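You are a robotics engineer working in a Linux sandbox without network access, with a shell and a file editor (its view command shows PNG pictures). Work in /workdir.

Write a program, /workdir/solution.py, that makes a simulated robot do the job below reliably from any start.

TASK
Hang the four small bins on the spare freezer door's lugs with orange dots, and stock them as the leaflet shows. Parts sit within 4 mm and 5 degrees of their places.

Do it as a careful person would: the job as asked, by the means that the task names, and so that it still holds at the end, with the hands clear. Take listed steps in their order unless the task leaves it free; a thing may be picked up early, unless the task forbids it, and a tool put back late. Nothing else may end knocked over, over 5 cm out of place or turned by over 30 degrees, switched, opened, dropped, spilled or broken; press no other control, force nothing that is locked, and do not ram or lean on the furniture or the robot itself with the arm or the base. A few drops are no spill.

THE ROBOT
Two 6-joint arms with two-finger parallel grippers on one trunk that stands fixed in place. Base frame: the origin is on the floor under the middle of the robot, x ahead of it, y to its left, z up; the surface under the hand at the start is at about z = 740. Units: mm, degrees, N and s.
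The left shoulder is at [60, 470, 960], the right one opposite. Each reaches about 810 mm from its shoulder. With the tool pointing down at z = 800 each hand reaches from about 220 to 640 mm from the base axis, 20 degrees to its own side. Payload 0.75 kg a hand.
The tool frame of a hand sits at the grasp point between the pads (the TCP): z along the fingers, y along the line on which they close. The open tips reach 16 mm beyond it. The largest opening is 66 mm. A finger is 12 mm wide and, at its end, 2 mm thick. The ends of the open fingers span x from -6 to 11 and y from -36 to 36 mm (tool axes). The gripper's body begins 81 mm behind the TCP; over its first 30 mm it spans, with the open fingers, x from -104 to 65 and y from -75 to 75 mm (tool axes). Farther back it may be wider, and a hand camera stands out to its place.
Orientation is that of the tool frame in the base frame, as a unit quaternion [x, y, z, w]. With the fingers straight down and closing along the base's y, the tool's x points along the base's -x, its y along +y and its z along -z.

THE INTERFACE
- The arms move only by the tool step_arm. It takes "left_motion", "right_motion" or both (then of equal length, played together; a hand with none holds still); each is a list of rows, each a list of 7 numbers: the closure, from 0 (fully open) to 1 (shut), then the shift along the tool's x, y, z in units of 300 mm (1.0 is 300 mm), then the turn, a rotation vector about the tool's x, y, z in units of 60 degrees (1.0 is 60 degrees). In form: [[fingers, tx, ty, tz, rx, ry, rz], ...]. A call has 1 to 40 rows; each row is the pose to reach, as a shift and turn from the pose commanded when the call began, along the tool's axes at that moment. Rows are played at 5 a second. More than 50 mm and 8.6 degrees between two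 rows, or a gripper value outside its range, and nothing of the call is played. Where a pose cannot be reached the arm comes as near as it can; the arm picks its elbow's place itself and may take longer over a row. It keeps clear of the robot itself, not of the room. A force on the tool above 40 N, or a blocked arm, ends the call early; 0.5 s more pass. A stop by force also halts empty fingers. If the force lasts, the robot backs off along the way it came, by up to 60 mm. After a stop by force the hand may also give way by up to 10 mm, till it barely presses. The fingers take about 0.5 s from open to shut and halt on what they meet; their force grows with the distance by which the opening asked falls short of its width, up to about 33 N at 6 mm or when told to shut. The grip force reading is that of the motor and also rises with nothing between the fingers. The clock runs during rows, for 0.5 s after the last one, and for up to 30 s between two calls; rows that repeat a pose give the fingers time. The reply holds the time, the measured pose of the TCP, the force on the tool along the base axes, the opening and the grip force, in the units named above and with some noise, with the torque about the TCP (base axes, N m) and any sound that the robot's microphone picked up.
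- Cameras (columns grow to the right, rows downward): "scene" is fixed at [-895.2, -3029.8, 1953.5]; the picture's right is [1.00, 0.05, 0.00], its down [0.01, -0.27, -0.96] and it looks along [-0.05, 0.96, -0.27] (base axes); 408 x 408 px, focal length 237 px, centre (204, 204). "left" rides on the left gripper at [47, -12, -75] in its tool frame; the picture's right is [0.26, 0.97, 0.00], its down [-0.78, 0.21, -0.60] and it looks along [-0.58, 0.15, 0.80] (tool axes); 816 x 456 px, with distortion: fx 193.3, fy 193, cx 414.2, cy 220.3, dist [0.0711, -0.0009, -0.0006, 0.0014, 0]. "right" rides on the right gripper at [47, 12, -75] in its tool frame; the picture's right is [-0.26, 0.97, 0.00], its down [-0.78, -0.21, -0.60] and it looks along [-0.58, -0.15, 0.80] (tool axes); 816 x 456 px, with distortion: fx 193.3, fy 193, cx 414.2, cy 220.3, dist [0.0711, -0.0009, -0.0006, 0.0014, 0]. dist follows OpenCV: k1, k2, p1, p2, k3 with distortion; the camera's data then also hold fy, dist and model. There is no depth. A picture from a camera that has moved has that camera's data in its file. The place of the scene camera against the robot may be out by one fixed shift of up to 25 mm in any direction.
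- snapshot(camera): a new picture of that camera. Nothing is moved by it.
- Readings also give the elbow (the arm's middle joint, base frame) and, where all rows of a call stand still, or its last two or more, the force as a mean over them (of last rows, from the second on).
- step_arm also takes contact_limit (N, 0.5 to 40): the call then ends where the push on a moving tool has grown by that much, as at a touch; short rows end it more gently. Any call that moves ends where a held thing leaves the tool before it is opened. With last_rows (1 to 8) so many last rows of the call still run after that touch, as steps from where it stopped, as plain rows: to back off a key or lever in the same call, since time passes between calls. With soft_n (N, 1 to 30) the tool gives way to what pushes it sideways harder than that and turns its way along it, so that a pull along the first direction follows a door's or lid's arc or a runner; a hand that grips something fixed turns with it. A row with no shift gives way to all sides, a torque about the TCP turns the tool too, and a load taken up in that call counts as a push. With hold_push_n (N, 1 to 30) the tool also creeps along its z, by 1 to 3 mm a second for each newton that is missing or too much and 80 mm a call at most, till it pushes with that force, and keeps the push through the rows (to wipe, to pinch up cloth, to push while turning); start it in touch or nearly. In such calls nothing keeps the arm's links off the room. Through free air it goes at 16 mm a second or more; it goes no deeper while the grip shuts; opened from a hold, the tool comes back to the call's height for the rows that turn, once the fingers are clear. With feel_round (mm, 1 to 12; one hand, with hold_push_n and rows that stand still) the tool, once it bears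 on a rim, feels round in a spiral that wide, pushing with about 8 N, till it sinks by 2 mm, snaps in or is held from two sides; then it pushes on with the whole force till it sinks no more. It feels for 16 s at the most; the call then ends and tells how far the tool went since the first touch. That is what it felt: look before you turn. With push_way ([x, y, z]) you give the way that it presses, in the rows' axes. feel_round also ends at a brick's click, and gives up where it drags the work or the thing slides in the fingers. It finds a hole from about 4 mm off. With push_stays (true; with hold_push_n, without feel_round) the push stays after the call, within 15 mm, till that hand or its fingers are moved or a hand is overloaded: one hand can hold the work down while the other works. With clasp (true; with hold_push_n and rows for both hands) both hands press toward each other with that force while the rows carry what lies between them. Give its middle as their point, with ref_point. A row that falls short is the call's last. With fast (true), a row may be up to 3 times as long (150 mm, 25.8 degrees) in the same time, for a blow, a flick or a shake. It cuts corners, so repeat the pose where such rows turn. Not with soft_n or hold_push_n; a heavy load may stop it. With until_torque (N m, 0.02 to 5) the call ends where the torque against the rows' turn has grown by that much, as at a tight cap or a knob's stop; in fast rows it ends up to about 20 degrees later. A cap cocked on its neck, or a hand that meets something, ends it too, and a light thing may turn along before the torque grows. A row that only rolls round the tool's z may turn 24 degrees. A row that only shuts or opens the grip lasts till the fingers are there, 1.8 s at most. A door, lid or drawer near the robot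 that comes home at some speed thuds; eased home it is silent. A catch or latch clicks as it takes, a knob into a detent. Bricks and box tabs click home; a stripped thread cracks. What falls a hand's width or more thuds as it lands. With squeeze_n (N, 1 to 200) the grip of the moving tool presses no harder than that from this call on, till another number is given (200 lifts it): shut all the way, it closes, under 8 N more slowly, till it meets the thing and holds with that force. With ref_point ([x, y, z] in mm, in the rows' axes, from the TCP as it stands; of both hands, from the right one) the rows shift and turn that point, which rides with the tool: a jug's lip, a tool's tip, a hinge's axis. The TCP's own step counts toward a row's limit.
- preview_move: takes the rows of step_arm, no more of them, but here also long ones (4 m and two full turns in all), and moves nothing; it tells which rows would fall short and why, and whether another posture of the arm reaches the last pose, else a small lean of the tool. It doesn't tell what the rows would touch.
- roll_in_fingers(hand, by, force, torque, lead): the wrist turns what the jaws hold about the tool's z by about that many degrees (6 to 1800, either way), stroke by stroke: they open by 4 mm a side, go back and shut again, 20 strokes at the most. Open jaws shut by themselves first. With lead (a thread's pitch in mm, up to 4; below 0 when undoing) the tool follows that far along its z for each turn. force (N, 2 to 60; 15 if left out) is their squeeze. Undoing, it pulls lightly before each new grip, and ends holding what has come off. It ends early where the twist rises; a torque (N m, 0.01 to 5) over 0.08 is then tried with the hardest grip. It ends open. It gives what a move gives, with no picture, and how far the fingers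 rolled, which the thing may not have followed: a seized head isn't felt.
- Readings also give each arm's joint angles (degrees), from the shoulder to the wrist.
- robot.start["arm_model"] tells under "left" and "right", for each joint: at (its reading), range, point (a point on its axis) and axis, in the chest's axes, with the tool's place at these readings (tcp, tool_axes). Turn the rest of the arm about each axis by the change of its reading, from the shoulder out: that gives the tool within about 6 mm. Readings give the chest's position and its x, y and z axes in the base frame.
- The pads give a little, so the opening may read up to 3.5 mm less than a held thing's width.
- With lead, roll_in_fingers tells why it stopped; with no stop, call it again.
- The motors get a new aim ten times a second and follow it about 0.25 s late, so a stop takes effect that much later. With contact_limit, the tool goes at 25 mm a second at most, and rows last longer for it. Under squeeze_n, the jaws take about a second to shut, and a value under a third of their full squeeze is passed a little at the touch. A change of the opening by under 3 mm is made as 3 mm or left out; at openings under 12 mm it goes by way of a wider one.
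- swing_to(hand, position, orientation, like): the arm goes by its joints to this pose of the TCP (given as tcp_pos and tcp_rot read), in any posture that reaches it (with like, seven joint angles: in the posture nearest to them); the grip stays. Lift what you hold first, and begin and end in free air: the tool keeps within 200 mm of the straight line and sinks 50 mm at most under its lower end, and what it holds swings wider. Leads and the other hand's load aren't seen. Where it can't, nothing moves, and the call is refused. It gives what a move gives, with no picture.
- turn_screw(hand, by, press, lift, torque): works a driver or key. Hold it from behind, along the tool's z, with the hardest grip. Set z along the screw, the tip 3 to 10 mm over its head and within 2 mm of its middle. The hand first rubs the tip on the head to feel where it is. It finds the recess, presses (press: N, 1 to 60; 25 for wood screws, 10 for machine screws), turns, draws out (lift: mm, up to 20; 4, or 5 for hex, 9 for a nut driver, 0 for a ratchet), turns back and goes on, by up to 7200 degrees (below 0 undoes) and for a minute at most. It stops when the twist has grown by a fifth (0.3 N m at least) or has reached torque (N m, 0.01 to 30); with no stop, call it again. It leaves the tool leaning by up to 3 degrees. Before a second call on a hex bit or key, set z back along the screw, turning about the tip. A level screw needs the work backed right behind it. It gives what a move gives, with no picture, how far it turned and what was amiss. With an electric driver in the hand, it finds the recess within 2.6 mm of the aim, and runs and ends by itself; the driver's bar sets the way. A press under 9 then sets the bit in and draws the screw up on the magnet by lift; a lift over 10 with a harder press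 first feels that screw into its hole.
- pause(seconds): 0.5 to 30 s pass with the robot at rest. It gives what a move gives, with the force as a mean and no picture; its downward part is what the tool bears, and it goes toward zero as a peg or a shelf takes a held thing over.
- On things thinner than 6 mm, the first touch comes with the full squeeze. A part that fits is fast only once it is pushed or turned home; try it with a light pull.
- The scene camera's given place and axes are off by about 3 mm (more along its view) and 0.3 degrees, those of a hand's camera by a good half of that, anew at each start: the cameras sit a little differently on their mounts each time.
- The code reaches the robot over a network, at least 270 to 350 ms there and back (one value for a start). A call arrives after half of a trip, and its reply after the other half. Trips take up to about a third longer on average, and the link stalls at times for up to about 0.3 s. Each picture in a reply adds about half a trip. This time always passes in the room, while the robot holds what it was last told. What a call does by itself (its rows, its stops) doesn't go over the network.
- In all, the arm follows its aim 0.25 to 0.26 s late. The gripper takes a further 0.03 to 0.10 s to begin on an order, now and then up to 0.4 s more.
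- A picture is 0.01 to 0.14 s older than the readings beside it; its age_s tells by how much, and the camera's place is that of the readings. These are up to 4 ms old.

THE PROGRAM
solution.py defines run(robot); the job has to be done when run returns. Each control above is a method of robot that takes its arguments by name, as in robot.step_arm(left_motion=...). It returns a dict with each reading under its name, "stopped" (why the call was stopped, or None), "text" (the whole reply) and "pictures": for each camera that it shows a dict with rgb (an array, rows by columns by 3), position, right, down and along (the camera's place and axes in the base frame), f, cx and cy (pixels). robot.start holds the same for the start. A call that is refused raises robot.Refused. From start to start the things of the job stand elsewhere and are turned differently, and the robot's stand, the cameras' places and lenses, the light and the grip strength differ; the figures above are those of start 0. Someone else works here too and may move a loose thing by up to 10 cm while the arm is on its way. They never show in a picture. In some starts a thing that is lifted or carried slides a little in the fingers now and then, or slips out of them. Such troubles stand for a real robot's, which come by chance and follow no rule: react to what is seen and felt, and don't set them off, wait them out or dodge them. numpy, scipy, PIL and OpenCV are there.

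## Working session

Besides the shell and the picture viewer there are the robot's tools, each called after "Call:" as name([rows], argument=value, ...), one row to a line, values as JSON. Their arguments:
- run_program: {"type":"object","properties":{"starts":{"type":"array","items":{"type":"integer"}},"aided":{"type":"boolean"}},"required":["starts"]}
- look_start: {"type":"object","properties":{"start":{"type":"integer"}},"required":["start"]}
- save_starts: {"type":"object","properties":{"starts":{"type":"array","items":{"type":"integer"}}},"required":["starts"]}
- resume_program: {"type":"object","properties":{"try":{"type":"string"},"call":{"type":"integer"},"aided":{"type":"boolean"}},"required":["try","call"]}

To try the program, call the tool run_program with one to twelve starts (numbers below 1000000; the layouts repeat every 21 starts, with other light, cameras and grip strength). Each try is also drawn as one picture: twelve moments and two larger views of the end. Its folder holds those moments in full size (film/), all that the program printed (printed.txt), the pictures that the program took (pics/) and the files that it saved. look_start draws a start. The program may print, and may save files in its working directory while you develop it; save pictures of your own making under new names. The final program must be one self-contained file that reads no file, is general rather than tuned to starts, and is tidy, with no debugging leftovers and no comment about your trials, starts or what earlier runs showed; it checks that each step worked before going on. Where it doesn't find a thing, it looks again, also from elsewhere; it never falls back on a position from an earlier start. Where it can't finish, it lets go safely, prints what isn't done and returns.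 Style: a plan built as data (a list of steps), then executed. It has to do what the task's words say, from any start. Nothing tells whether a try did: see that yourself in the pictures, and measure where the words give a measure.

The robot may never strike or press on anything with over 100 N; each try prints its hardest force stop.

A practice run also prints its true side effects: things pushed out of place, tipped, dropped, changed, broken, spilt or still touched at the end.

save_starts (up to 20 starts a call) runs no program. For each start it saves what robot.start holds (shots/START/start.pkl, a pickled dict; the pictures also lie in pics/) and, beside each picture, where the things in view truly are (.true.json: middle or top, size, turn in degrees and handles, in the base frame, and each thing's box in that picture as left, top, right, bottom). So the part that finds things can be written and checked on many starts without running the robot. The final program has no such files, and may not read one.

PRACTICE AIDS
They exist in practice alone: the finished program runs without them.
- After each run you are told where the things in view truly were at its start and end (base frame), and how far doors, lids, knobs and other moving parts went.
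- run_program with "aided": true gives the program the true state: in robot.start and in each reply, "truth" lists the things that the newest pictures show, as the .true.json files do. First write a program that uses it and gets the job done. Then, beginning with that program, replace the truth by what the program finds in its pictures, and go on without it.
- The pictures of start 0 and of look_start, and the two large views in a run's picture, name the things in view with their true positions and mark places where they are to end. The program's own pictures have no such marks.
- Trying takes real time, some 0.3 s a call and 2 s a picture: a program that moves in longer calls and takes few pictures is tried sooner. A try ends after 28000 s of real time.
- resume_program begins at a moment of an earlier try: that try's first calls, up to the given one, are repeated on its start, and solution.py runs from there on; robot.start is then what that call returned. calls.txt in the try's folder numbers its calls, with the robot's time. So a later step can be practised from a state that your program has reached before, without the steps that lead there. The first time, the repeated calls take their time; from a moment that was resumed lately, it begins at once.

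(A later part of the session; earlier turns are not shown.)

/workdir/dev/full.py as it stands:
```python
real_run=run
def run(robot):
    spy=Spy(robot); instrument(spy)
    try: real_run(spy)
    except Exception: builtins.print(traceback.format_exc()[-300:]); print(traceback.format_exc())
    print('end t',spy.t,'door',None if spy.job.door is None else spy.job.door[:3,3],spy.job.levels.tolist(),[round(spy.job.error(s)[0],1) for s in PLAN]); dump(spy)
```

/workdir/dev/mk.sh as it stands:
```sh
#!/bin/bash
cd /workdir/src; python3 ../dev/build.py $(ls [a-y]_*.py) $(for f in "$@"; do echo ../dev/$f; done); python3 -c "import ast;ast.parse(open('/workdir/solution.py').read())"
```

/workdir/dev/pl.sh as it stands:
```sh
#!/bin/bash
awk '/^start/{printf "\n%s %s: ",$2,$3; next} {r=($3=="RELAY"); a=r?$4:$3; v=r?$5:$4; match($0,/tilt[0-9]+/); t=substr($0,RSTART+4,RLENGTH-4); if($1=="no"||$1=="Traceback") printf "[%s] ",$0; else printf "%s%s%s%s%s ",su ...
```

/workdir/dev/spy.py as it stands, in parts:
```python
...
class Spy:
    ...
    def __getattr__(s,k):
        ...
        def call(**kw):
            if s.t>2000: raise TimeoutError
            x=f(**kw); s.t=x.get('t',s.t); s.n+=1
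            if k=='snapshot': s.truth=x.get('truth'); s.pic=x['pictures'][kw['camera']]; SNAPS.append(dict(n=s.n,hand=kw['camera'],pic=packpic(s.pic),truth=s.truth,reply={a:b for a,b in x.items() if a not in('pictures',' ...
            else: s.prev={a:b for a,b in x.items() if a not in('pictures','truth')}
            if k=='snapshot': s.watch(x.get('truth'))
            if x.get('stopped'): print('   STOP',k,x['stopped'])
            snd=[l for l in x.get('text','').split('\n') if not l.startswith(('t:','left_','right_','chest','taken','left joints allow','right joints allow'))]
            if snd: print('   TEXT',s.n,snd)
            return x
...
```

```bash
cd /workdir; cat src/a_geo.py src/b_solid.py src/c_shape.py
```

```text
import collections
import contextlib
import copy
import functools
import itertools
import weakref

import cv2
import numpy as np
from scipy.optimize import least_squares
from scipy.sparse.csgraph import dijkstra
from scipy.spatial import ConvexHull
from scipy.spatial.transform import Rotation

inv = np.linalg.inv
norm = np.linalg.norm
UP = np.array([0.0, 0, 1])


class Trouble(Exception):
    """A step did not work."""


# ---------------------------------------------------------------- geometry

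def shift(*xyz):
    """Pose that only moves, by x, y, z."""
    pose = np.eye(4)
    pose[:3, 3] = np.ravel(xyz)
    return pose


def turn(axis, degrees):
    """Pose (or poses) that only turns about the axis 'x', 'y' or 'z'."""
    k = "xyz".index(axis)
    i, j = (k + 1) % 3, (k + 2) % 3
    cos, sin = np.cos(np.radians(degrees)), np.sin(np.radians(degrees))
    pose = np.zeros(np.shape(degrees) + (4, 4))
    pose[..., k, k] = pose[..., 3, 3] = 1
    pose[..., i, i], pose[..., i, j], pose[..., j, i], pose[..., j, j] = cos, -sin, sin, cos
    return pose


def twist(six):
    """Pose from a shift in mm and a rotation vector in degrees."""
    pose = shift(six[:3])
    pose[:3, :3] = cv2.Rodrigues(np.radians(np.asarray(six[3:6], float)))[0]
    return pose


def untwist(pose):
    return np.r_[pose[:3, 3], Rotation.from_matrix(pose[:3, :3]).as_rotvec(degrees=True)]


def apply(pose, points):
    """Points carried by a pose, or by each of several poses."""
    moved = np.asarray(points, float) @ np.swapaxes(pose[..., :3, :3], -1, -2)
    return moved + (pose[:3, 3] if pose.ndim == 2 else pose[:, None, :3, 3])


def unit(vectors):
    return vectors / np.maximum(norm(vectors, axis=-1, keepdims=True), 1e-9)


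def ramp(value, low, high):
    return np.clip((value - low) / (high - low), 0, 1)


def aim(position, heading, pitch, roll=0.0):
    """Tool pose; pitch 0 points down, pitch 90 points level along the heading."""
    return shift(position) @ turn("z", heading) @ turn("y", 180 - pitch) @ turn("z", roll)


def heading_of(pose):
    return np.degrees(np.arctan2(pose[1, 0], pose[0, 0]))


def tilt_of(pose):
    return np.degrees(np.arccos(np.clip(pose[2, 2], -1, 1)))


# -------------------------------------------------------------- kinematics

SHOULDER = {"left": np.array([60.0, 470, 960]), "right": np.array([60.0, -470, 960])}
MIRROR = {"left": -1, "right": 1}
JOINT_AXES = "zyyzyz"
LINKS = [shift(link) for link in
         [(0, 0, 0), (0, 0, 0), (60, 0, 300), (0, 0, 200), (0, 0, 100), (0, 0, 0)]]
WRIST_TO_TCP = 199.5
JOINT_LOW = np.array([-165, -98, 18, -168, 12, -168])
JOINT_HIGH = np.array([165, 66, 170, 168, 120, 168])


def chain(hand, joints):
    """Frames of the six joints and of the tool, for one or several sets of joint angles."""
    pose, frames = shift(SHOULDER[hand]), []
    for axis, link, angle in zip(JOINT_AXES, LINKS, np.transpose(joints)):
        pose = pose @ link @ turn(axis, angle * MIRROR[hand] if axis == "z" else angle)
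        frames.append(pose)
    return frames + [pose @ shift(0, 0, WRIST_TO_TCP)]


def forward(hand, joints):
    return chain(hand, joints)[-1]


def inverse(hand, pose):
    """Joint angles for one or several tool poses, elbow up and wrist unflipped; NaN if out of reach."""
    x, y, z = np.moveaxis(pose[..., :3, 3] - WRIST_TO_TCP * pose[..., :3, 2] - SHOULDER[hand], -1, 0)
    upper, fore, knee = np.hypot(60, 300), 300.0, np.arctan2(60, 300)
    cosine = (x * x + y * y + z * z - upper ** 2 - fore ** 2) / (2 * upper * fore)
    bend = np.arccos(np.where(abs(cosine) > 1, np.nan, cosine))
    yaw = np.arctan2(y, x)
    lean = np.arctan2(np.hypot(x, y), z) - knee - np.arctan2(fore * np.sin(bend), upper + fore * np.cos(bend))
    rest = turn("y", -np.degrees(lean + bend + knee)) @ turn("z", -np.degrees(yaw)) @ pose
    side = MIRROR[hand]
    return np.degrees(np.stack([side * yaw, lean, bend + knee, side * np.arctan2(rest[..., 1, 2], rest[..., 0, 2]),
                                np.arccos(np.clip(rest[..., 2, 2], -1, 1)),
                                side * np.arctan2(rest[..., 2, 1], -rest[..., 2, 0])], axis=-1))


def joint_room(joints):
    """Degrees left to the nearest joint limit; negative beyond one."""
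    return np.nan_to_num(np.minimum(joints - JOINT_LOW, JOINT_HIGH - joints).min(axis=-1), nan=-99.0)
from a_geo import *

# ------------------------------------------------------------------ solids


def spaced(a, b, spacing, ends=False):
    """Points along a line."""
    count = max(1, round(norm(np.subtract(b, a)) / spacing))
    shares = np.linspace(0, 1, count + 1) if ends else (np.arange(count) + 0.5) / count
    return np.asarray(a) + shares[:, None] * np.subtract(b, a)


class Solid:
    """Convex body round the given corners."""

    def __init__(self, corners):
        self.hull = ConvexHull(np.asarray(corners, float))
        self.corners = self.hull.points[self.hull.vertices]
        self.planes = np.unique(self.hull.equations.round(5), axis=0)

    def moved(self, pose):
        other = object.__new__(Solid)
        other.corners, other.planes = apply(pose, self.corners), self.planes @ inv(pose)
        return other

    def edges(self):
        """Both ends and both face normals of each edge."""
        normals = self.hull.equations[:, :3]
        for face, neighbours in enumerate(self.hull.neighbors):
            for k, other in enumerate(neighbours):
                if other > face and normals[face] @ normals[other] < 0.9999:
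                    a, b = self.hull.points[np.delete(self.hull.simplices[face], k)]
                    yield a, b, normals[face], normals[other]

    def skin(self, spacing):
        """Points all over the surface."""
        points = [self.corners] + [spaced(a, b, spacing) for a, b, _, _ in self.edges()]
        for a, b, c in self.hull.points[self.hull.simplices]:
            count = int(max(norm(b - a), norm(c - a)) / spacing) + 1
            points += [spaced(a + (b - a) * s, a + (c - a) * s, spacing)
                       for s in np.linspace(0, 1, count + 1)[1:]]
        points = np.vstack(points)
        return points[np.unique((points / (0.7 * spacing)).round(), axis=0, return_index=True)[1]]

    def gap(self, points):
        """Distance of the points from the solid (never too large); negative inside."""
        return (points @ self.planes[:, :3].T + self.planes[:, 3]).max(axis=-1)

    def hides(self, eye, points, margin=0.0):
        """Which points lie behind the solid, grown by the margin, as seen from the eye."""
        start = self.planes[:, :3] @ eye + self.planes[:, 3] - margin
        rate = (points - eye) @ self.planes[:, :3].T + 1e-9
        share = -start / rate
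        enter = np.where(rate < 0, share, 0).max(axis=-1)
        return np.maximum(enter, 0) < np.where(rate > 0, share, 1).min(axis=-1).clip(max=1)


def block(x, y, z):
    """Box between the given pairs of bounds."""
    return Solid(list(itertools.product(x, y, z)))


def rod(a, b, radius, sides=12):
    """Prism round the line from a to b."""
    across = np.linalg.svd([np.subtract(b, a)])[2][1:]
    angles = np.arange(sides) * 2 * np.pi / sides
    ring = radius * np.c_[np.cos(angles), np.sin(angles)] @ across
    return Solid(np.vstack([ring + a, ring + b]))


def least_gap(points, solids, far=60.0):
    """Smallest distance between the points and the solids, up to far."""
    points = points.reshape(-1, 3)
    low, high = points.min(axis=0), points.max(axis=0)
    for solid in solids:
        start, end = solid.corners.min(axis=0) - max(far, 0), solid.corners.max(axis=0) + max(far, 0)
        if (start < high).all() and (end > low).all():
            near = points[((points > start) & (points < end)).all(axis=1)]
            if len(near):
                far = min(far, solid.gap(near).min())
    return far


# The hand, in the tool's frame. A finger's y counts outward from the inner face of its tip.
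FULL_OPENING = 66.0
FINGER = [Solid([(x, y, z) for x, ys, z in [(-2, (0, 2.5), 16), (9, (0, 2.5), 16), (18, (4.5, 20.5), -39),
                                            (-16, (4.5,), -39), (-23, (25.5,), -46),
                                            (-22, (6.5, 26), -60), (19, (6.5, 25), -60)] for y in ys]),
          Solid([(x, y, z) for xs, z in [((0, 18), -41), ((0, 25), -49), ((-22, 25), -57),
                                         ((-22, 19), -81)] for x in xs for y in (6.5, 25)])]
PALM = [block((-30, 30), (-75, 75), (-111, -81)), block((30, 66), (-34, 34), (-110, -68)),
        block((-104, -30), (-24, 24), (-145, -88)), block((-38, 38), (-36, 36), (-225, -111))]
PADS = (3.5, 0, 9)    # where the fingers bear on a thing
FINGER_SKIN = np.vstack([FINGER[0].skin(8), FINGER[1].skin(16)])
PALM_SKIN = np.vstack([part.skin(17) for part in PALM])
FOREARM_SKIN = rod((0, 0, 0), (0, 0, 100), 40, 6).skin(35)


def finger_poses(opening):
    return [shift(0, side * opening / 2, 0) @ np.diag([1.0, side, 1, 1]) for side in (1, -1)]


@functools.lru_cache(64)
def hand_skin(opening):
    return np.vstack([apply(pose, FINGER_SKIN) for pose in finger_poses(opening)] + [PALM_SKIN])
from b_solid import *

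# ------------------------------------------------------------------ things

BLUE, ORANGE, YELLOW, GREEN, PURPLE, GREY = range(6)


def edge_marks(solid, tint, along=None):
    """Marks on a solid's edges: point, direction, two face normals, outward way and tint."""
    return [np.r_[point, unit(b - a), first, second, first + second, tint]
            for a, b, first, second in solid.edges()
            if along is None or abs(unit(b - a) @ unit(along)) > 0.99
            for point in spaced(a, b, 4)]


def print_marks(a, b, normal, outward, tint):
    """Marks on the border of a colour printed on a face."""
    return [np.r_[point, unit(np.subtract(b, a)), normal, 0, 0, 0, outward, tint]
            for point in spaced(a, b, 4)]


def patches(xs, ys, zs, normal, tint, sign=1):
    """Spots of known colour: point, normal, tint, and whether they have it (1) or lack it (-1)."""
    return [np.r_[point, normal, tint, sign] for point in itertools.product(xs, ys, zs)]


class Shape:
    """A kind of thing. Its origin is under its middle; x points into the door when in place."""

    def __init__(self, name, size, weight, tint, heart, symmetry, solids, marks, coat, width, squeeze, give=0.0):
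        self.name, self.size, self.tint, self.symmetry = name, np.array(size, float), tint, symmetry
        self.solids, self.marks, self.coat = solids, np.array(marks), np.array(coat)
        self.weight = weight    # N
        self.heart = heart    # a point that shows the tint from most sides
        self.skin = np.vstack([solid.skin(14) for solid in solids])
        self.middle = shift(0, 0, size[2] / 2)
        self.width = width    # the least and the greatest opening of fingers that hold it
        self.squeeze = squeeze    # the grip (N) that it bears, which makes it thinner by give (mm)
        self.gripped = copy.copy(self)
        self.gripped.marks = self.marks * np.r_[1 - give / size[0], np.ones(15)]

    def apart(self, a, b):
        """How far two poses of this shape differ: the larger of mm between the middles, and degrees."""
        move = inv(a @ self.middle) @ b @ self.middle
        period = self.symmetry or 1e-3
        return max(norm(move[:3, 3]), tilt_of(move), abs((heading_of(move) + period / 2) % period - period / 2))


def bin_shape():
    corner = [(-30.5 - 8.3 * np.sin(a), 79 + 8.3 * np.cos(a), 56.7) for a in np.linspace(0, np.pi / 2, 4)]
    half = np.array([(-11, 87.3, 56.7)] + corner)
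    rim = np.vstack([half, half[::-1] * [1, -1, 1]])
    marks, coat = [], []
    for a, b in zip(rim, rim[1:]):
        marks += edge_marks(rod(a, b, 3), BLUE, along=b - a)
        coat += [np.r_[point, 0, 0, 0, BLUE, 1] for point in spaced(a, b, 12) if norm(b - a) > 8]
    walls = [block((-40, 42), (-88, 88), (0, 3)), block((-42, -36), (-90, 90), (0, 60)),
             block((39, 42), (-88, 88), (0, 60))]
    for side in (1, -1):
        ys = (side * 88, side * 96.5)
        marks += edge_marks(block((5, 30), ys, (49, 54)), BLUE)
        marks += edge_marks(block((23, 30), ys, (37, 49)), BLUE, along=np.array([0, 0, 1]))
        coat += patches((9, 17, 26), [side * 92], [52], (0, 0, 0), BLUE)
        coat += patches((-3, 37), [side * 87], [56.7], (0, 0, 0), BLUE, -1)
        walls += [block((-40, 42), (side * 85, side * 88), (0, 60)), block((5, 30), ys, (49, 54))]
    coat += patches((-52, -25), (-60, -20, 20, 60), [56.7], (0, 0, 0), BLUE, -1)
    return Shape("bin", (84, 193, 60), 1.0, BLUE, (-38.8, 0, 56.7), 360, walls, marks, coat, (1.2, 8), 200)


def can_shape():
    label = rod((0, 0, 37), (0, 0, 87.3), 26, 40)
    marks, coat = edge_marks(label, ORANGE, along=np.array([0, 0, 1])), []
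    for a, b, first, second in label.edges():
        if abs(a[2] - b[2]) < 1:
            side, cap = sorted((first, second), key=lambda normal: abs(normal[2]))
            marks += print_marks(a, b, side, cap, ORANGE)
            if cap[2] > 0:
                marks += print_marks(*(np.array([a, b]) * [0.965, 0.965, 0] + [0, 0, 97.8]), cap, side, GREY)
    for angle in np.radians(np.arange(0, 360, 30)):
        x, y = np.cos(angle), np.sin(angle)
        coat += patches([26 * x], [26 * y], (46, 74, 82), (x, y, 0), ORANGE)
        coat += patches([18 * x], [18 * y], [98], (0, 0, 1), ORANGE, -1)
    body = rod((0, 0, 0), (0, 0, 98), 26.3, 16)
    return Shape("can", (52, 52, 98), 2.0, ORANGE, (0, 0, 62), 0, [body], marks, coat, (42, 55), 24)


def pack_shape(name, size, weight, tint, band=None):
    x, y, z = size[0] / 2, size[1] / 2, size[2]
    body = block((-x, x), (-y, y), (0, z))
    xs, ys = np.linspace(4 - x, x - 4, 3), np.linspace(4 - y, y - 4, 6)
    marks = edge_marks(block((0.35 - x, x - 0.35), (0.35 - y, y - 0.35), (1, z - 0.8)), tint)
    coat = patches(xs, ys, [z], (0, 0, 1), tint)
    for side in (1, -1):
        coat += patches(xs, [side * y], (25, z - 35, z - 8), (0, side, 0), tint)
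        if band:
            coat += patches([side * x], ys, (20, band - 8), (side, 0, 0), tint)
            coat += patches([side * x], ys[[0, -1]], (band + 4, z - 4), (side, 0, 0), GREEN)
            for height, way in ((band, -1), (z - 0.9, 1)):
                marks += print_marks((side * x, -y, height), (side * x, y, height), (side, 0, 0),
                                     (-0.01 * side, 0, way), GREEN)
        else:
            coat += patches([side * x], ys, [z - 5], (side, 0, 0), tint)
    return Shape(name, size, weight, tint, (0, 0, 50), 180, [body], marks, coat, (2 * x - 8, 2 * x + 14), 15, 2.0)


BIN, CAN = bin_shape(), can_shape()
CARTON = pack_shape("carton", (42, 76, 92), 2.0, YELLOW, band=64.3)
BOX = pack_shape("box", (46, 158, 98), 5.0, PURPLE)

# The door, in its own frame (see DOT_SITES).
LUG_HEIGHTS = 95.0 + 45.0 * np.arange(8)
DOOR_BODY = ([block((44, 90), (-240, 240), (0, 482))]
             + [block((0, 44), ys, (0, 482)) for ys in ((-224, -206), (-9, 9), (206, 224))])
DOOR_PARTS = ([block((14, 44), (-224, 224), (458, 482)), block((30, 44), (-224, 224), (0, 50))]
              + [block((-56, 174), ys, (0, 24)) for ys in ((-216, -170), (170, 216))]
              + [block((10, 23), ys, (z - 5, z + 5)) for z in LUG_HEIGHTS
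                 for ys in ((-206, -197.5), (-17.5, 17.5), (197.5, 206))])


class Thing:
    """One bin, can, carton or box, and where it was last seen."""

    def __init__(self, shape, pose):
        self.shape, self.pose = shape, pose
        self.home = pose    # where it last stood on the table
        self.step = None    # the step that has put it on the door

    @property
    def solids(self):
        return [solid.moved(self.pose) for solid in self.shape.solids]
```

```bash
cd /workdir; cat src/d_view.py src/e_cal.py src/f_fit.py
```

```text
from c_shape import *

# ---------------------------------------------------------------- pictures

CLEAR_ROWS = 420    # the hand's body hides the rows below


def eye_pose(picture):
    left, _, right = np.linalg.svd(np.c_[picture["right"], picture["down"], picture["along"]])
    pose = shift(picture["position"])
    pose[:3, :3] = left @ right
    return pose


def sample(image, pixels):
    """Values of an image of bytes between its pixels, from 0 to 1."""
    grid = pixels.reshape(-1, 2).astype(np.float32)
    grid = np.pad(grid, ((0, -len(grid) % 512 or 512), (0, 0))).reshape(-1, 512, 2)
    values = cv2.remap(image, grid, None, cv2.INTER_LINEAR, borderMode=cv2.BORDER_REPLICATE)
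    values = values.reshape((-1,) + image.shape[2:])[:pixels.size // 2]
    return values.reshape(pixels.shape[:-1] + image.shape[2:]) / np.float32(255)


class View:
    """A picture of a hand camera, placed by the calibration of its arm."""

    def __init__(self, picture, calibration, opening):
        self.calibration, self.opening = calibration, opening
        self.image = cv2.GaussianBlur(picture["rgb"], (0, 0), 0.7)
        self.focus = np.array([picture["f"], picture["fy"]])
        self.centre = np.array([picture["cx"], picture["cy"]]) - 0.5
        self.distortion = np.asarray(picture["dist"], float)
        self.joints = calibration.readings(picture)
        self.dots, self.whites = self.find_dots(picture["rgb"])

    @property
    def tool(self):
        return self.calibration.tool(self.joints)

    @property
    def pose(self):
        placed = self.calibration.placed
        if self not in placed:
            placed[self] = self.calibration.camera(self.joints)
        return placed[self]

    def pixels(self, local):
        """Pixels of points in the camera's frame; far outside for points it cannot see."""
        depth = np.maximum(local[..., 2], 1e-3)
        x, y = local[..., 0] / depth, local[..., 1] / depth
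        k1, k2, p1, p2, _ = self.distortion
        r = np.minimum(x * x + y * y, 12)
        gain = 1 + r * (k1 + k2 * r)
        bent = np.stack([x * gain + 2 * p1 * x * y + p2 * (r + 2 * x * x),
                         y * gain + 2 * p2 * x * y + p1 * (r + 2 * y * y)], axis=-1)
        return np.clip(bent, -20, 20) * self.focus + self.centre

    def project(self, points):
        return self.pixels(apply(inv(self.pose), points))

    def rays(self, pixels):
        """Directions of pixels in the camera's frame."""
        bent = (pixels - self.centre) / self.focus
        straight = bent
        for _ in range(12):
            seen = (self.pixels(np.c_[straight, np.ones(len(bent))]) - self.centre) / self.focus
            straight = straight + 0.6 * (bent - seen)
        return unit(np.c_[straight, np.ones(len(bent))])

    def clear(self):
        """Image that is white where neither the fingers nor the hand's body are in the way."""
        height, width = self.image.shape[:2]
        grid = np.stack(np.meshgrid(np.arange(1.5, width, 4), np.arange(1.5, height, 4)), axis=-1)
        eye = self.calibration.eye
        far = apply(eye, 300 * self.rays(grid.reshape(-1, 2)))
        hidden = np.any([part.moved(pose).hides(eye[:3, 3], far, 1.2)
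                         for pose in finger_poses(self.opening) for part in FINGER], axis=0)
        clear = cv2.resize(np.uint8(255) * ~hidden.reshape(grid.shape[:2]), (width, height))
        clear[:2] = clear[CLEAR_ROWS:] = clear[:, :2] = clear[:, -2:] = 0
        return clear

    def colours(self, pixels):
        """The colours of pixels, with the door's white as 1."""
        return sample(self.image, pixels) * 255 / self.calibration.white

    def tints(self):
        """Images of how well each pixel has each tint. Glare may hide blue or yellow."""
        planes = np.array(cv2.split(self.image), np.float32)
        glare = ramp(planes, 240, 250)
        planes /= self.calibration.white[:, None, None]
        light = planes.max(axis=0) + 0.06
        red, green, blue = planes / light
        tints = {
            BLUE: np.maximum(ramp(np.minimum(green, blue) - red, 0.06, 0.13) * ramp(light, 0.2, 0.35)
                             * ramp(blue - green, -0.06, 0), 0.5 * glare[1] * glare[2]),
            ORANGE: ramp(red - green, 0.2, 0.3) * ramp(green - blue, 0.1, 0.2),
            YELLOW: np.maximum(ramp(2 * green - red - blue, 0.22, 0.4) * ramp(green - red, 0.12, 0.05),
                               0.5 * glare[0] * glare[1]),
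            GREEN: ramp(green - red, 0, 0.12) * ramp(green - blue, 0.1, 0.2),
            PURPLE: ramp(np.minimum(red, blue) - green, 0.1, 0.22),
            GREY: ramp(abs(red - green) + abs(green - blue), 0.35, 0.2)}
        return [(255 * tints[tint]).astype(np.uint8) for tint in sorted(tints)]

    def tint(self, tints, pixels):
        """How well the pixels have their tints, one tint for each along the first axis."""
        values = np.zeros(pixels.shape[:-1])
        for tint in np.unique(tints):
            values[tints == tint] = sample(self.tints[int(tint)], pixels[tints == tint])
        return values

    def shows(self, points, solids=()):
        """Which points are in the picture, clear of the hand and in front of the solids."""
        seen, eye = sample(self.clear, self.project(points)) > 0.7, self.pose[:3, 3]
        for solid in solids:
            seen[seen] = ~solid.hides(eye, points[seen], 0.5)
        return seen

    @staticmethod
    def find_dots(rgb):
        """Middles of the orange spots that lie on a pale ground, and the colours of that ground."""
        image = cv2.GaussianBlur(rgb[:CLEAR_ROWS].astype(np.float32), (0, 0), 0.6) + 1
        red, green, blue = np.moveaxis(image, -1, 0)
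        orange = (red > 1.3 * green) & (red > 1.4 * blue) & (red > 30) & (green > 0.8 * blue)
        _, labels, boxes, _ = cv2.connectedComponentsWithStats(orange.astype(np.uint8))
        dots, whites = [], []
        for label, (x, y, wide, high, area) in enumerate(boxes):
            if not (max(3, 0.35 * wide * high) < area < 1500 and 4 < x < image.shape[1] - wide - 4
                    and 4 < y < CLEAR_ROWS - high - 4):
                continue
            window = np.s_[y - 4:y + high + 4, x - 4:x + wide + 4]
            spot = (labels[window] == label).astype(np.uint8)
            near, around = (cv2.dilate(spot, np.ones((size, size))) > 0 for size in (5, 7))
            ground = image[window][around & ~near]
            white = np.median(ground, axis=0)
            if white[2] < 0.7 * white[0] or (ground.max(axis=1) < 0.35 * white.max()).mean() > 0.02:
                continue
            strength = (image[window] / white) @ [1, -0.5, -0.5]
            weights = ramp(strength / np.percentile(strength[spot > 0], 75), 0.15, 0.85) * near
            if weights.sum() > 1:
                dots.append([np.average(axis, weights=weights) for axis in np.mgrid[window][::-1]])
                whites.append(white)
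        return np.reshape(dots, (-1, 2)), np.reshape(whites, (-1, 3))
from d_view import *

# ------------------------------------------------------------- calibration

# The door's frame: origin on the table under the middle rib's front, x into the door.
DOT_SIDES = np.array([(209.5, 4.7), (-4.7, -209.5)])    # left column, right column
DOT_SITES = np.array([[[(0, y, z) for y in sides] for z in LUG_HEIGHTS] for sides in DOT_SIDES])
TABLE = 740.0


class Calibration:
    """How an arm differs from its readings: joint zeros, shoulder pose and camera mount."""

    SPREAD = np.array([1.5, 0.4, 0.4, 4, 4, 4, 20, 20, 8, 0.3, 0.3, 2, 1.3, 1.3, 3.5, 0.15, 0.15, 0.15])

    def __init__(self, hand, tool, picture):
        self.hand, side = hand, MIRROR[hand]
        self.mount = shift(47.1, 12.5 * side, -75.2) @ turn("z", 90 + 14.85 * side) @ turn("x", -36.63)
        self.slip = picture["position"] - (tool @ self.mount)[:3, 3]    # of the pictures' data
        self.white = np.ones(3)
        self.expected = np.zeros(18)
        self.adopt(self.expected)

    def adopt(self, values):
        self.values, self.zeros = values, values[:6]
        self.base = shift(SHOULDER[self.hand]) @ twist(values[6:12]) @ shift(-SHOULDER[self.hand])
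        self.eye = self.mount @ twist(values[12:])
        self.placed = weakref.WeakKeyDictionary()    # the views' poses under these values

    def readings(self, picture):
        """The joint readings at which a picture was taken."""
        return inverse(self.hand, shift(-self.slip) @ eye_pose(picture) @ inv(self.mount))

    def frames(self, joints):
        return [self.base @ frame for frame in chain(self.hand, joints + self.zeros)]

    def tool(self, joints):
        return self.base @ forward(self.hand, joints + self.zeros)

    def camera(self, joints):
        return self.tool(joints) @ self.eye

    def joints(self, tool):
        """The readings at which the tool truly has this pose, or these poses."""
        return inverse(self.hand, inv(self.base) @ tool) - self.zeros

    def guesses(self, views, count=6):
        """Likely sets of values, each with the door's pose and the dots' levels that go with it."""
        joints = np.array([view.joints for view in views for _ in view.dots])
        if len(joints) < 12:
            return []
        rays = np.vstack([view.rays(view.dots) for view in views])
        read = forward(self.hand, joints)
        places, found = np.arange(-60.0, 300, 6), []
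        for wrist in itertools.product(np.linspace(-7.5, 7.5, 7), repeat=3):
            tools = forward(self.hand, joints + np.r_[0, 0, 0, wrist])
            offset = (read - tools)[:, :3, 3].mean(axis=0)
            eyes = tools @ self.mount
            starts, ways = eyes[:, :3, 3] + offset, np.einsum("nij,nj->ni", eyes[:, :3, :3], rays)
            for x in np.arange(570.0, 700, 28):
                hits = starts + ways * ((x - starts[:, 0]) / np.maximum(ways[:, 0], 0.05))[:, None]
                level = np.exp(-((hits[:, 2, None] - TABLE - LUG_HEIGHTS) / 14) ** 2)
                across = hits[:, 1] - places[:, None, None, None] - DOT_SIDES[..., None]
                votes = (np.exp(-(across / 14) ** 2) @ level).clip(max=len(views) / 2).swapaxes(2, 3)
                scores = np.sort(votes.sum(axis=3), axis=2)[..., -2:].sum(axis=(1, 2))
                best = scores.argmax()
                found.append((scores[best], np.r_[0, 0, 0, wrist, offset, np.zeros(9)],
                              shift(x, places[best], TABLE), best_levels(votes[best])))
        return [guess[1:] for guess in sorted(found, key=lambda guess: -guess[0])[:count]]

    def refine(self, views, dots, tolerances):
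        """Fit the values so that the dots (in the room) fall on their spots; return the matches."""
        pairs = []
        for tolerance in tolerances:
            pairs = [(view, dot, spot) for view in views for dot, spot in match(view, dots, tolerance)]
            if len(pairs) < 10:
                return []
            joints = np.array([view.joints for view, _, _ in pairs])
            points = dots[[dot for _, dot, _ in pairs]]
            spots = np.array([view.dots[spot] for view, _, spot in pairs])

            def misses(values):
                self.adopt(values)
                eyes = self.camera(joints)
                local = np.einsum("nji,nj->ni", eyes[:, :3, :3], points - eyes[:, :3, 3])
                miss = (views[0].pixels(local) - spots).ravel() / (0.1 + tolerance / 20)
                return np.r_[miss / (1 + (miss / 2) ** 2) ** 0.25,
                             (values - self.expected) / self.SPREAD]

            self.adopt(least_squares(misses, self.values, x_scale=self.SPREAD, max_nfev=12).x)
        self.white = np.median([view.whites[spot] for view, _, spot in pairs], axis=0)
        return pairs

    def settle(self, views, door=None):
        """Calibrate on views of the door; return its pose and the two dotted levels a column."""
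        results = []
        for values, seen, levels in self.guesses(views):
            pose = seen if door is None else door
            values[6:9] += pose[:3, 3] - seen[:3, 3]
            self.expected = np.r_[np.zeros(6), values[6:]]
            self.adopt(values)
            for tolerances in (18, 12, 7, 4), (7, 4, 2, 1):
                pairs = self.refine(views, dots_of(pose, levels), tolerances)
                sites = apply(pose, DOT_SITES.reshape(-1, 3))
                hits = [site for view in views for site, _ in match(view, sites, tolerances[-1])]
                levels = best_levels(np.bincount(hits, minlength=len(sites)).reshape(2, -1, 2))
            if len({dot for _, dot, _ in pairs}) >= 7:
                results.append((len(pairs), self.values, self.expected, self.white, pose, levels))
        if not results or max(result[0] for result in results) < 30:
            self.adopt(np.zeros(18))
            raise Trouble(f"the {self.hand} camera does not find the door's orange dots")
        _, values, self.expected, self.white, pose, levels = max(results, key=lambda result: result[0])
        self.adopt(values)
        return pose, levels


def best_levels(votes):
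    """The two levels of each column whose dots, on both sides, have the most votes."""
    return np.sort(np.argsort(np.sqrt(votes).sum(axis=2), axis=1)[:, -2:], axis=1)


def dots_of(door, levels):
    return apply(door, np.vstack([sites[rows] for sites, rows in zip(DOT_SITES, levels)]).reshape(-1, 3))


def match(view, dots, tolerance):
    """Index pairs of dots and the spots of a picture that lie within the tolerance of them."""
    if not len(view.dots):
        return []
    apart = norm(view.project(dots)[:, None] - view.dots, axis=2)
    return [(dot, spot) for dot, spot in enumerate(apart.argmin(axis=1))
            if apart[dot, spot] < tolerance and apart[:, spot].argmin() == dot]
from e_cal import *

# ---------------------------------------------------------------- finding

GRAZING = 0.25    # a face seen more obliquely than this cosine mirrors the room


def edges_near(shape, pose, pivot, view, solids, spread):
    """Compare a shape's outline with a picture.

    For each mark in view: how its pixel moves across the edge with the pose, how sure its place is,
    the offsets of the picture's edges near it, how likely each is the mark's, and the mark's weight.
    """
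    marks = shape.marks
    sight = unit(apply(inv(pose), view.pose[:3, 3]) - marks[:, :3])
    first, second = (sight * marks[:, 6:9]).sum(axis=1), (sight * marks[:, 9:12]).sum(axis=1)
    printed = ~marks[:, 9:12].any(axis=1)
    sharp = (marks[:, 6:9] * marks[:, 9:12]).sum(axis=1) < 0.5
    first, second = first > GRAZING * sharp, second > GRAZING * sharp
    crease = sharp & first & second
    shown = np.where(printed, first, crease | (first != second))
    shown[shown] = view.shows(apply(pose, marks[shown, :3]), solids)
    marks, crease = marks[shown], crease[shown]

    points = apply(pose, marks[:, :3])
    pixels, ahead, outside = view.project(np.array(
        [points] + [apply(pose, marks[:, :3] + 0.5 * marks[:, way]) for way in (np.s_[3:6], np.s_[12:15])]))
    normals = unit(ahead - pixels) @ [[0, 1], [-1, 0]]
    normals *= np.sign((normals * (outside - pixels)).sum(axis=1, keepdims=True))
    nudges = np.array([pivot @ twist(0.1 * step) @ inv(pivot) for step in np.eye(6)])
    rates = 10 * ((view.project(apply(nudges, points)) - pixels) * normals).sum(axis=2).T
    blur = np.hypot(norm(rates * spread, axis=1), 0.6).clip(max=16)

    reach = int(2.5 * blur.max(initial=0)) + 4
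    steps = np.arange(-reach, reach + 1.0)
    line = pixels[:, None] + steps[:, None] * normals[:, None]
    colours, tint = view.colours(line), view.tint(marks[:, 15], line)
    change = norm(colours[:, 2:] - colours[:, :-2], axis=2)
    before, peak, after = change[:, :-2], change[:, 1:-1], change[:, 2:]
    offsets = steps[2:-2] + 0.5 * (after - before) / np.maximum(2 * peak - before - after, 1e-6)
    inner, outer = np.maximum(tint[:, :-4], tint[:, 1:-3]), tint[:, 4:]
    clear = sample(view.clear, line) > 0.7
    likely = (ramp(peak / (colours[:, 2:-2].max(axis=2) + 0.1), 0.025, 0.2) * np.sqrt(inner)
              * np.where(crease[:, None], outer, 1 - np.where(marks[:, 15:] == GREY, 0, 0.75) * outer)
              * (peak > before) * (peak >= after) * clear[:, :-4] * clear[:, 4:])
    weights = (4 * norm(ahead - pixels, axis=1)).clip(max=1) * np.where(crease, 0.5, 1)
    return rates, blur, offsets.clip(-reach, reach), likely, weights


class Fit:
    """The pose at which a shape lies best on the edges in some pictures.

    The spread tells how far the first guess may be off, as shifts and turns in the pivot's frame.
    """

    def __init__(self, shape, guess, views, spread, solids=(), pivot=None):
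        start = guess @ shape.middle if pivot is None else pivot
        spread, state, local = np.array(spread, float), np.zeros(6), inv(start) @ guess
        for scale in 1, 0.8, 0.6, 0.4, 0.25, 0.15, 0.08, 0.04, 0, 0:
            pivot = start @ twist(state)
            firmness, pull = np.diag(spread ** -2), -state / spread ** 2
            agreed = self.seen = 0.0
            for view in views:
                rates, blur, offsets, likely, weights = edges_near(
                    shape, pivot @ local, pivot, view, solids, scale * spread)
                shares = likely * np.exp(-0.5 * (offsets / blur[:, None]) ** 2)
                total = shares.sum(axis=1)
                trust = 0.3 * weights / (total + 0.15) / blur ** 2
                firmness = firmness + rates.T @ (rates * (trust * total)[:, None])
                pull = pull + rates.T @ (trust * (shares * offsets).sum(axis=1))
                agreed += weights @ (likely * (abs(offsets) < 1.2)).sum(axis=1).clip(max=0.3) / 0.3
                self.seen += weights.sum()
            state = state + np.linalg.solve(firmness, pull)
        self.pose = start @ twist(state) @ local
        self.doubt = np.sqrt(np.diag(inv(firmness)))
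        self.edges = agreed / (self.seen + 3)
        self.colour = support(shape, self.pose[None], views, solids)[0]


def support(shape, poses, views, solids=()):
    """For each pose, how well the pictures show the shape's colours there, up to 1."""
    coat = shape.coat
    points = apply(poses, coat[:, :3]).swapaxes(0, 1)
    normals = (coat[:, 3:6] @ poses[:, :3, :3].swapaxes(1, 2)).swapaxes(0, 1)
    sums, counts = np.zeros((2,) + points.shape[:2])
    for view in views:
        facing = (normals * unit(view.pose[:3, 3] - points)).sum(axis=2)
        shown = view.shows(points, solids) * np.where(normals.any(axis=2), ramp(facing, 0.1, 0.5), 1)
        sums += shown * view.tint(coat[:, 6], view.project(points))
        counts += shown
    has, lacks = coat[:, 7] > 0, coat[:, 7] < 0
    return (sums[has].sum(axis=0) / (counts[has].sum(axis=0) + 2)
            - sums[lacks].sum(axis=0) / (counts[lacks].sum(axis=0) + 2))


def best_views(views, points, solids, count=7):
    """The views that show most of the points, and from nearest."""
    worth = [np.sum(view.shows(points, solids) / norm(points - view.pose[:3, 3], axis=1)) for view in views]
    return [views[k] for k in np.argsort(worth)[-count:]]


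def guesses(shape, views, solids, count):
    """Poses at which the shape, standing on the table among the solids, may be."""
    hearts = np.array(list(itertools.product(range(320, 720, 4), range(-420, 660, 4), [TABLE + 3 + shape.heart[2]])))
    shown = np.array([view.shows(hearts, solids) for view in views])
    tinted = np.array([sample(view.tints[shape.tint], view.project(hearts)) for view in views])
    votes = (tinted * shown).sum(axis=0) / (shown.sum(axis=0) + 0.5)
    turns = turn("z", np.arange(0, shape.symmetry or 1, 6 if shape is BIN else 15)) @ shift(-np.array(shape.heart))
    hearts = hearts[np.argsort(-votes)[:min(40000 // len(turns), (votes > 0.15).sum())]]
    if not len(hearts):
        return []
    poses = (np.array([shift(heart) for heart in hearts])[:, None] @ turns).reshape(-1, 4, 4)
    values, cells = np.zeros(len(poses)), (poses[:, :2, 3] // 120) @ [1, 100]
    for cell in np.unique(cells):
        part = poses[cells == cell]
        values[cells == cell] = support(shape, part, best_views(views, part[::20, :3, 3] + [0, 0, 50], solids))
    found = []
    while len(found) < count and values.max() > 0.2:
        found.append(poses[values.argmax()])
        values[norm(poses[:, :3, 3] - found[-1][:3, 3], axis=1) < 25] = 0
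    return found
```

```bash
cd /workdir/dev; sed -i 's/if s.t>2000: raise/if s.t>3000: raise/' spy.py; (time python3 p1.py 0 17 5 | ./pl.sh) 2>&1 | tail; ./mk.sh base.py spy.py full.py
```

```text
0 10: bin.l-5.8 bin.l-12.1 can.l10.1 can.l-0.9 can.l-4.7 car>r10.3 car.l-0.6/13 car>r11.3 car.l-0.1/14 bin>l5.9 bin.l-3.7 bin>l8.0 bin.l-10.5 box.l3.2/14 
17 10: bin.l-5.8 bin.l-12.1 can.l10.1 can.l-0.9 can.l-3.7 car>r10.7 car.l-0.6/13 car>r1.6 car.l-0.1/14 bin>l5.9 bin.l-3.7 bin>l8.0 bin.l-10.5 box.l3.2/14 
5 10: bin.l-5.8 bin.l-12.1 can.l10.1 can.l-0.9 can.l-3.8 car>r8.4 car.l-0.6/13 car>r10.3 car.l-0.1/14 bin>l5.9 bin.l-3.7 bin>l8.0 bin.l-10.5 box.l3.2/14 

real	1m13.173s
user	1m13.241s
sys	0m0.070s
```

Call:
run_program(starts=[0,5,6,17,2,7], aided=true)

```text
start 0: the program ran to its end; ended at 1910 s after 743 calls; force stops 0; side effects: none; picture: runs/037_start0/film.png
truly, at the start (base frame, mm): small door bin middle [397.0, 451.0, 774.0], turned -90.0 degrees; small door bin middle [397.0, 239.0, 774.0], turned -90.0 degrees; small door bin middle [503.0, 451.0, 774.0], turned -90.0 degrees; small door bin middle [503.0, 239.0, 774.0], turned -90.0 degrees; peach nectar can middle [399.0, 35.0, 793.0], turned -110.0 degrees; peach nectar can middle [399.0, -49.0, 793.0], turned -85.0 degrees; peach nectar can middle [410.0, -142.0, 793.0], turned 116.0 degrees; lemon ice carton middle [399.0, -233.0, 790.0], turned -87.0 degrees; lemon ice carton middle [475.0, -233.0, 790.0], turned 76.0 degrees; freeze pop box middle [499.0, -35.0, 793.0], turned -88.0 degrees; blue t-shirt middle [490.0, -495.0, 779.0], its own corners (two of the hem, then the upper outer ends) [[409.0, -490.0, 746.0], [485.0, -472.0, 745.0], [506.0, -593.0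, 745.0], [429.0, -422.0, 747.0]], the middle of its top edge [582.0, -548.0, 746.0], 17% lying open; white tub middle [481.0, -505.0, 777.0], turned -90.0 degrees
truly, at the end (base frame, mm): small door bin middle [627.0, 221.0, 1002.0], turned -90.0 degrees; small door bin middle [627.0, 10.0, 867.0], turned -90.0 degrees; small door bin middle [628.0, 7.0, 1047.0], turned -90.0 degrees; lemon ice carton middle [628.0, -34.0, 887.0], turned 90.0 degrees; lemon ice carton middle [627.0, 49.0, 887.0], turned 90.0 degrees; freeze pop box middle [628.0, 223.0, 1025.0], turned -90.0 degrees; blue t-shirt middle [490.0, -495.0, 779.0], its own corners (two of the hem, then the upper outer ends) [[409.0, -490.0, 746.0], [485.0, -472.0, 745.0], [506.0, -593.0, 745.0], [429.0, -422.0, 747.0]], the middle of its top edge [582.0, -548.0, 746.0], 17% lying open; white tub middle [481.0, -505.0, 777.0], turned -90.0 degrees; bin tray middle [451.0, 345.0, 747.0], turned -90.0 degrees

start 5: the program ran to its end; ended at 1947 s after 737 calls; force stops 0; side effects: none; picture: runs/037_start5/film.png
truly, at the start (base frame, mm): small door bin middle [397.0, 451.0, 774.0], turned -90.0 degrees; small door bin middle [397.0, 239.0, 774.0], turned -90.0 degrees; small door bin middle [503.0, 451.0, 774.0], turned -90.0 degrees; small door bin middle [503.0, 239.0, 774.0], turned -90.0 degrees; peach nectar can middle [399.0, 35.0, 793.0], turned -110.0 degrees; peach nectar can middle [399.0, -49.0, 793.0], turned -85.0 degrees; peach nectar can middle [380.0, -145.0, 793.0], turned 156.0 degrees; lemon ice carton middle [399.0, -233.0, 790.0], turned -87.0 degrees; lemon ice carton middle [508.0, -202.0, 790.0], turned -98.0 degrees; freeze pop box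 middle [499.0, -35.0, 793.0], turned -88.0 degrees; blue t-shirt middle [490.0, -495.0, 779.0], its own corners (two of the hem, then the upper outer ends) [[409.0, -490.0, 746.0], [485.0, -472.0, 745.0], [506.0, -593.0, 745.0], [429.0, -422.0, 747.0]], the middle of its top edge [582.0, -548.0, 746.0], 17% lying open; white tub middle [481.0, -505.0, 777.0], turned -90.0 degrees; spare freezer door middle [685.0, 116.0, 981.0], turned -90.0 degrees
truly, at the end (base frame, mm): small door bin middle [627.0, 222.0, 1002.0], turned -90.0 degrees; small door bin middle [627.0, 9.0, 867.0], turned -90.0 degrees; small door bin middle [627.0, 8.0, 1047.0], turned -90.0 degrees; lemon ice carton middle [629.0, -32.0, 887.0], turned 91.0 degrees; lemon ice carton middle [627.0, 52.0, 887.0], turned -91.0 degrees; freeze pop box middle [627.0, 226.0, 1025.0], turned -89.0 degrees; blue t-shirt middle [490.0, -495.0, 779.0], its own corners (two of the hem, then the upper outer ends) [[409.0, -490.0, 746.0], [485.0, -472.0, 745.0], [506.0, -593.0, 745.0], [429.0, -422.0, 747.0]], the middle of its top edge [582.0, -548.0, 746.0], 17% lying open; white tub middle [481.0, -505.0, 777.0], turned -90.0 degrees; bin tray middle [451.0, 345.0, 747.0], turned -90.0 degrees

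start 6: the program ran to its end; ended at 934 s after 354 calls; force stops 0; side effects: none; picture: runs/037_start6/film.png
truly, at the start (base frame, mm): small door bin middle [397.0, 451.0, 774.0], turned -90.0 degrees; small door bin middle [397.0, 239.0, 774.0], turned -90.0 degrees; small door bin middle [503.0, 451.0, 774.0], turned -90.0 degrees; small door bin middle [503.0, 239.0, 774.0], turned -90.0 degrees; peach nectar can middle [395.0, 23.0, 793.0], turned -109.0 degrees; peach nectar can middle [396.0, -61.0, 793.0], turned -84.0 degrees; lemon ice carton middle [398.0, -245.0, 790.0], turned -86.0 degrees; lemon ice carton middle [501.0, -229.0, 790.0], turned -177.0 degrees; freeze pop box middle [496.0, -45.0, 793.0], turned -87.0 degrees; blue t-shirt middle [490.0, -495.0, 779.0], its own corners (two of the hem, then the upper outer ends) [[409.0, -490.0, 746.0], [485.0, -472.0, 745.0], [506.0, -593.0, 745.0], [429.0, -422.0, 747.0]], the middle of its top edge [582.0, -548.0, 746.0], 17% lying open; white tub middle [481.0, -505.0, 777.0], turned -90.0 degrees
truly, at the end (base frame, mm): small door bin middle [627.0, 8.0, 867.0], turned -90.0 degrees; small door bin middle [627.0, 223.0, 822.0], turned -90.0 degrees; peach nectar can middle [627.0, 223.0, 845.0], turned -33.0 degrees; peach nectar can middle [627.0, 166.0, 845.0], turned 168.0 degrees; lemon ice carton middle [398.0, -244.0, 790.0], turned -86.0 degrees; lemon ice carton middle [635.0, 49.0, 887.0], turned -90.0 degrees; freeze pop box middle [496.0, -45.0, 793.0], turned -87.0 degrees; blue t-shirt middle [490.0, -495.0, 779.0], its own corners (two of the hem, then the upper outer ends) [[409.0, -490.0, 746.0], [485.0, -472.0, 745.0], [506.0, -593.0,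 745.0], [429.0, -422.0, 747.0]], the middle of its top edge [582.0, -548.0, 746.0], 17% lying open; white tub middle [481.0, -505.0, 777.0], turned -90.0 degrees; bin tray middle [451.0, 345.0, 747.0], turned -90.0 degrees
truly, parts that move: white pizza box left side turns from 90 (shut) to 0 (open) degrees: 0 at the start, 0 to 0 on the way, 0 at the end

start 17: the program ran to its end; ended at 1805 s after 674 calls; force stops 1, the hardest at 40 N; side effects: none; picture: runs/037_start17/film.png
truly, at the start (base frame, mm): small door bin middle [397.0, 451.0, 774.0], turned -90.0 degrees; small door bin middle [397.0, 239.0, 774.0], turned -90.0 degrees; small door bin middle [503.0, 451.0, 774.0], turned -90.0 degrees; small door bin middle [503.0, 239.0, 774.0], turned -90.0 degrees; peach nectar can middle [399.0, 35.0, 793.0], turned -110.0 degrees; peach nectar can middle [399.0, -49.0, 793.0], turned -85.0 degrees; peach nectar can middle [399.0, -133.0, 793.0], turned -60.0 degrees; lemon ice carton middle [427.0, -227.0, 790.0], turned -60.0 degrees; lemon ice carton middle [462.0, -307.0, 786.0], turned 180.0 degrees; freeze pop box middle [499.0, -35.0, 793.0], turned -88.0 degrees; blue t-shirt middle [490.0, -495.0, 779.0], its own corners (two of the hem, then the upper outer ends) [[409.0, -490.0, 746.0], [485.0, -472.0, 745.0], [506.0, -593.0, 745.0], [429.0, -422.0, 747.0]], the middle of its top edge [582.0, -548.0, 746.0], 17% lying open; white tub middle [481.0, -505.0, 777.0], turned -90.0 degrees
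truly, at the end (base frame, mm): small door bin middle [627.0, 221.0, 1002.0], turned -90.0 degrees; small door bin middle [627.0, 8.0, 867.0], turned -90.0 degrees; small door bin middle [627.0, 7.0, 1047.0], turned -90.0 degrees; small door bin middle [627.0, 222.0, 822.0], turned -90.0 degrees; peach nectar can middle [627.0, 279.0, 845.0], turned -54.0 degrees; lemon ice carton middle [628.0, 50.0, 887.0], turned -90.0 degrees; lemon ice carton middle [627.0, -31.0, 887.0], turned 90.0 degrees; freeze pop box middle [627.0, 223.0, 1025.0], turned -90.0 degrees; blue t-shirt middle [490.0, -495.0, 779.0], its own corners (two of the hem, then the upper outer ends) [[409.0, -490.0, 746.0], [485.0, -472.0, 745.0], [506.0, -593.0, 745.0], [429.0, -422.0, 747.0]], the middle of its top edge [582.0, -548.0, 746.0], 17% lying open; white tub middle [481.0, -505.0, 777.0], turned -90.0 degrees; bin tray middle [451.0, 345.0, 747.0], turned -90.0 degrees
truly, parts that move: white pizza box left side turns from 90 (shut) to 0 (open) degrees: 0 at the start, 0 to 0 on the way, 0 at the end

start 2: the program ran to its end; ended at 1609 s after 622 calls; force stops 0; side effects: none; picture: runs/037_start2/film.png
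truly, at the start (base frame, mm): small door bin middle [397.0, 451.0, 774.0], turned -90.0 degrees; small door bin middle [397.0, 239.0, 774.0], turned -90.0 degrees; small door bin middle [503.0, 451.0, 774.0], turned -90.0 degrees; small door bin middle [503.0, 239.0, 774.0], turned -90.0 degrees; peach nectar can middle [399.0, 35.0, 793.0], turned -110.0 degrees; peach nectar can middle [399.0, -49.0, 793.0], turned -85.0 degrees; peach nectar can middle [624.0, -194.0, 789.0], turned -89.0 degrees; lemon ice carton middle [399.0, -233.0, 790.0], turned -87.0 degrees; lemon ice carton middle [488.0, -234.0, 790.0], turned 29.0 degrees; freeze pop box middle [499.0, -35.0, 793.0], turned -88.0 degrees; blue t-shirt middle [490.0, -495.0, 779.0], its own corners (two of the hem, then the upper outer ends) [[409.0, -490.0, 746.0], [485.0, -472.0, 745.0], [506.0, -593.0, 745.0], [429.0, -422.0, 747.0]], the middle of its top edge [582.0, -548.0, 746.0], 17% lying open; white tub middle [481.0, -505.0, 777.0], turned -90.0 degrees
truly, at the end (base frame, mm): small door bin middle [627.0, 222.0, 1002.0], turned -90.0 degrees; small door bin middle [627.0, 7.0, 867.0], turned -90.0 degrees; small door bin middle [627.0, 8.0, 1047.0], turned -90.0 degrees; small door bin middle [627.0, 223.0, 822.0], turned -90.0 degrees; peach nectar can middle [628.0, 280.0, 845.0], turned -75.0 degrees; peach nectar can middle [628.0, 223.0, 845.0], turned -42.0 degrees; peach nectar can middle [627.0, 166.0, 845.0], turned -104.0 degrees; lemon ice carton middle [628.0, -33.0, 887.0], turned -89.0 degrees; lemon ice carton middle [627.0, 50.0, 887.0], turned 89.0 degrees; freeze pop box middle [637.0, 222.0, 1025.0], turned -91.0 degrees; blue t-shirt middle [490.0, -495.0,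 779.0], its own corners (two of the hem, then the upper outer ends) [[409.0, -490.0, 746.0], [485.0, -472.0, 745.0], [506.0, -593.0, 745.0], [429.0, -422.0, 747.0]], the middle of its top edge [582.0, -548.0, 746.0], 17% lying open; white tub middle [481.0, -505.0, 777.0], turned -90.0 degrees; bin tray middle [451.0, 345.0, 747.0], turned -90.0 degrees
truly, parts that move: white pizza box back wall turns from 90 (shut) to 0 (open) degrees: -0 at the start, -0 to -0 on the way, -0 at the end; white pizza box left side turns from 90 (shut) to 0 (open) degrees: 0 at the start, 0 to 0 on the way, 0 at the end

start 7: the program ran to its end; ended at 2157 s after 818 calls; force stops 0; side effects: none; picture: runs/037_start7/film.png
truly, at the start (base frame, mm): small door bin middle [390.0, 439.0, 774.0], turned -89.0 degrees; small door bin middle [393.0, 227.0, 774.0], turned -89.0 degrees; small door bin middle [496.0, 441.0, 774.0], turned -89.0 degrees; small door bin middle [499.0, 229.0, 774.0], turned -89.0 degrees; peach nectar can middle [399.0, 35.0, 793.0], turned -110.0 degrees; peach nectar can middle [399.0, -49.0, 793.0], turned -85.0 degrees; peach nectar can middle [601.0, -211.0, 789.0], turned -89.0 degrees; lemon ice carton middle [398.0, -218.0, 790.0], turned 160.0 degrees; lemon ice carton middle [488.0, -199.0, 790.0], turned 98.0 degrees; freeze pop box middle [499.0, -35.0, 793.0], turned -88.0 degrees; blue t-shirt middle [490.0, -495.0, 779.0], its own corners (two of the hem, then the upper outer ends) [[409.0, -490.0, 746.0], [485.0, -472.0, 745.0], [506.0, -593.0, 745.0], [429.0, -422.0, 747.0]], the middle of its top edge [582.0, -548.0, 746.0], 17% lying open; white tub middle [481.0, -505.0, 777.0], turned -90.0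 degrees
truly, at the end (base frame, mm): small door bin middle [627.0, 222.0, 1002.0], turned -90.0 degrees; small door bin middle [627.0, 7.0, 867.0], turned -90.0 degrees; small door bin middle [628.0, 7.0, 1047.0], turned -90.0 degrees; lemon ice carton middle [625.0, 48.0, 887.0], turned 89.0 degrees; lemon ice carton middle [629.0, -34.0, 887.0], turned 90.0 degrees; freeze pop box middle [628.0, 225.0, 1025.0], turned -86.0 degrees; blue t-shirt middle [490.0, -495.0, 779.0], its own corners (two of the hem, then the upper outer ends) [[409.0, -490.0, 746.0], [485.0, -472.0, 745.0], [506.0, -593.0, 745.0], [429.0, -422.0, 747.0]], the middle of its top edge [582.0, -548.0, 746.0], 17% lying open; white tub middle [481.0, -505.0, 777.0], turned -90.0 degrees; bin tray middle [445.0, 334.0, 747.0], turned -89.0 degrees
```

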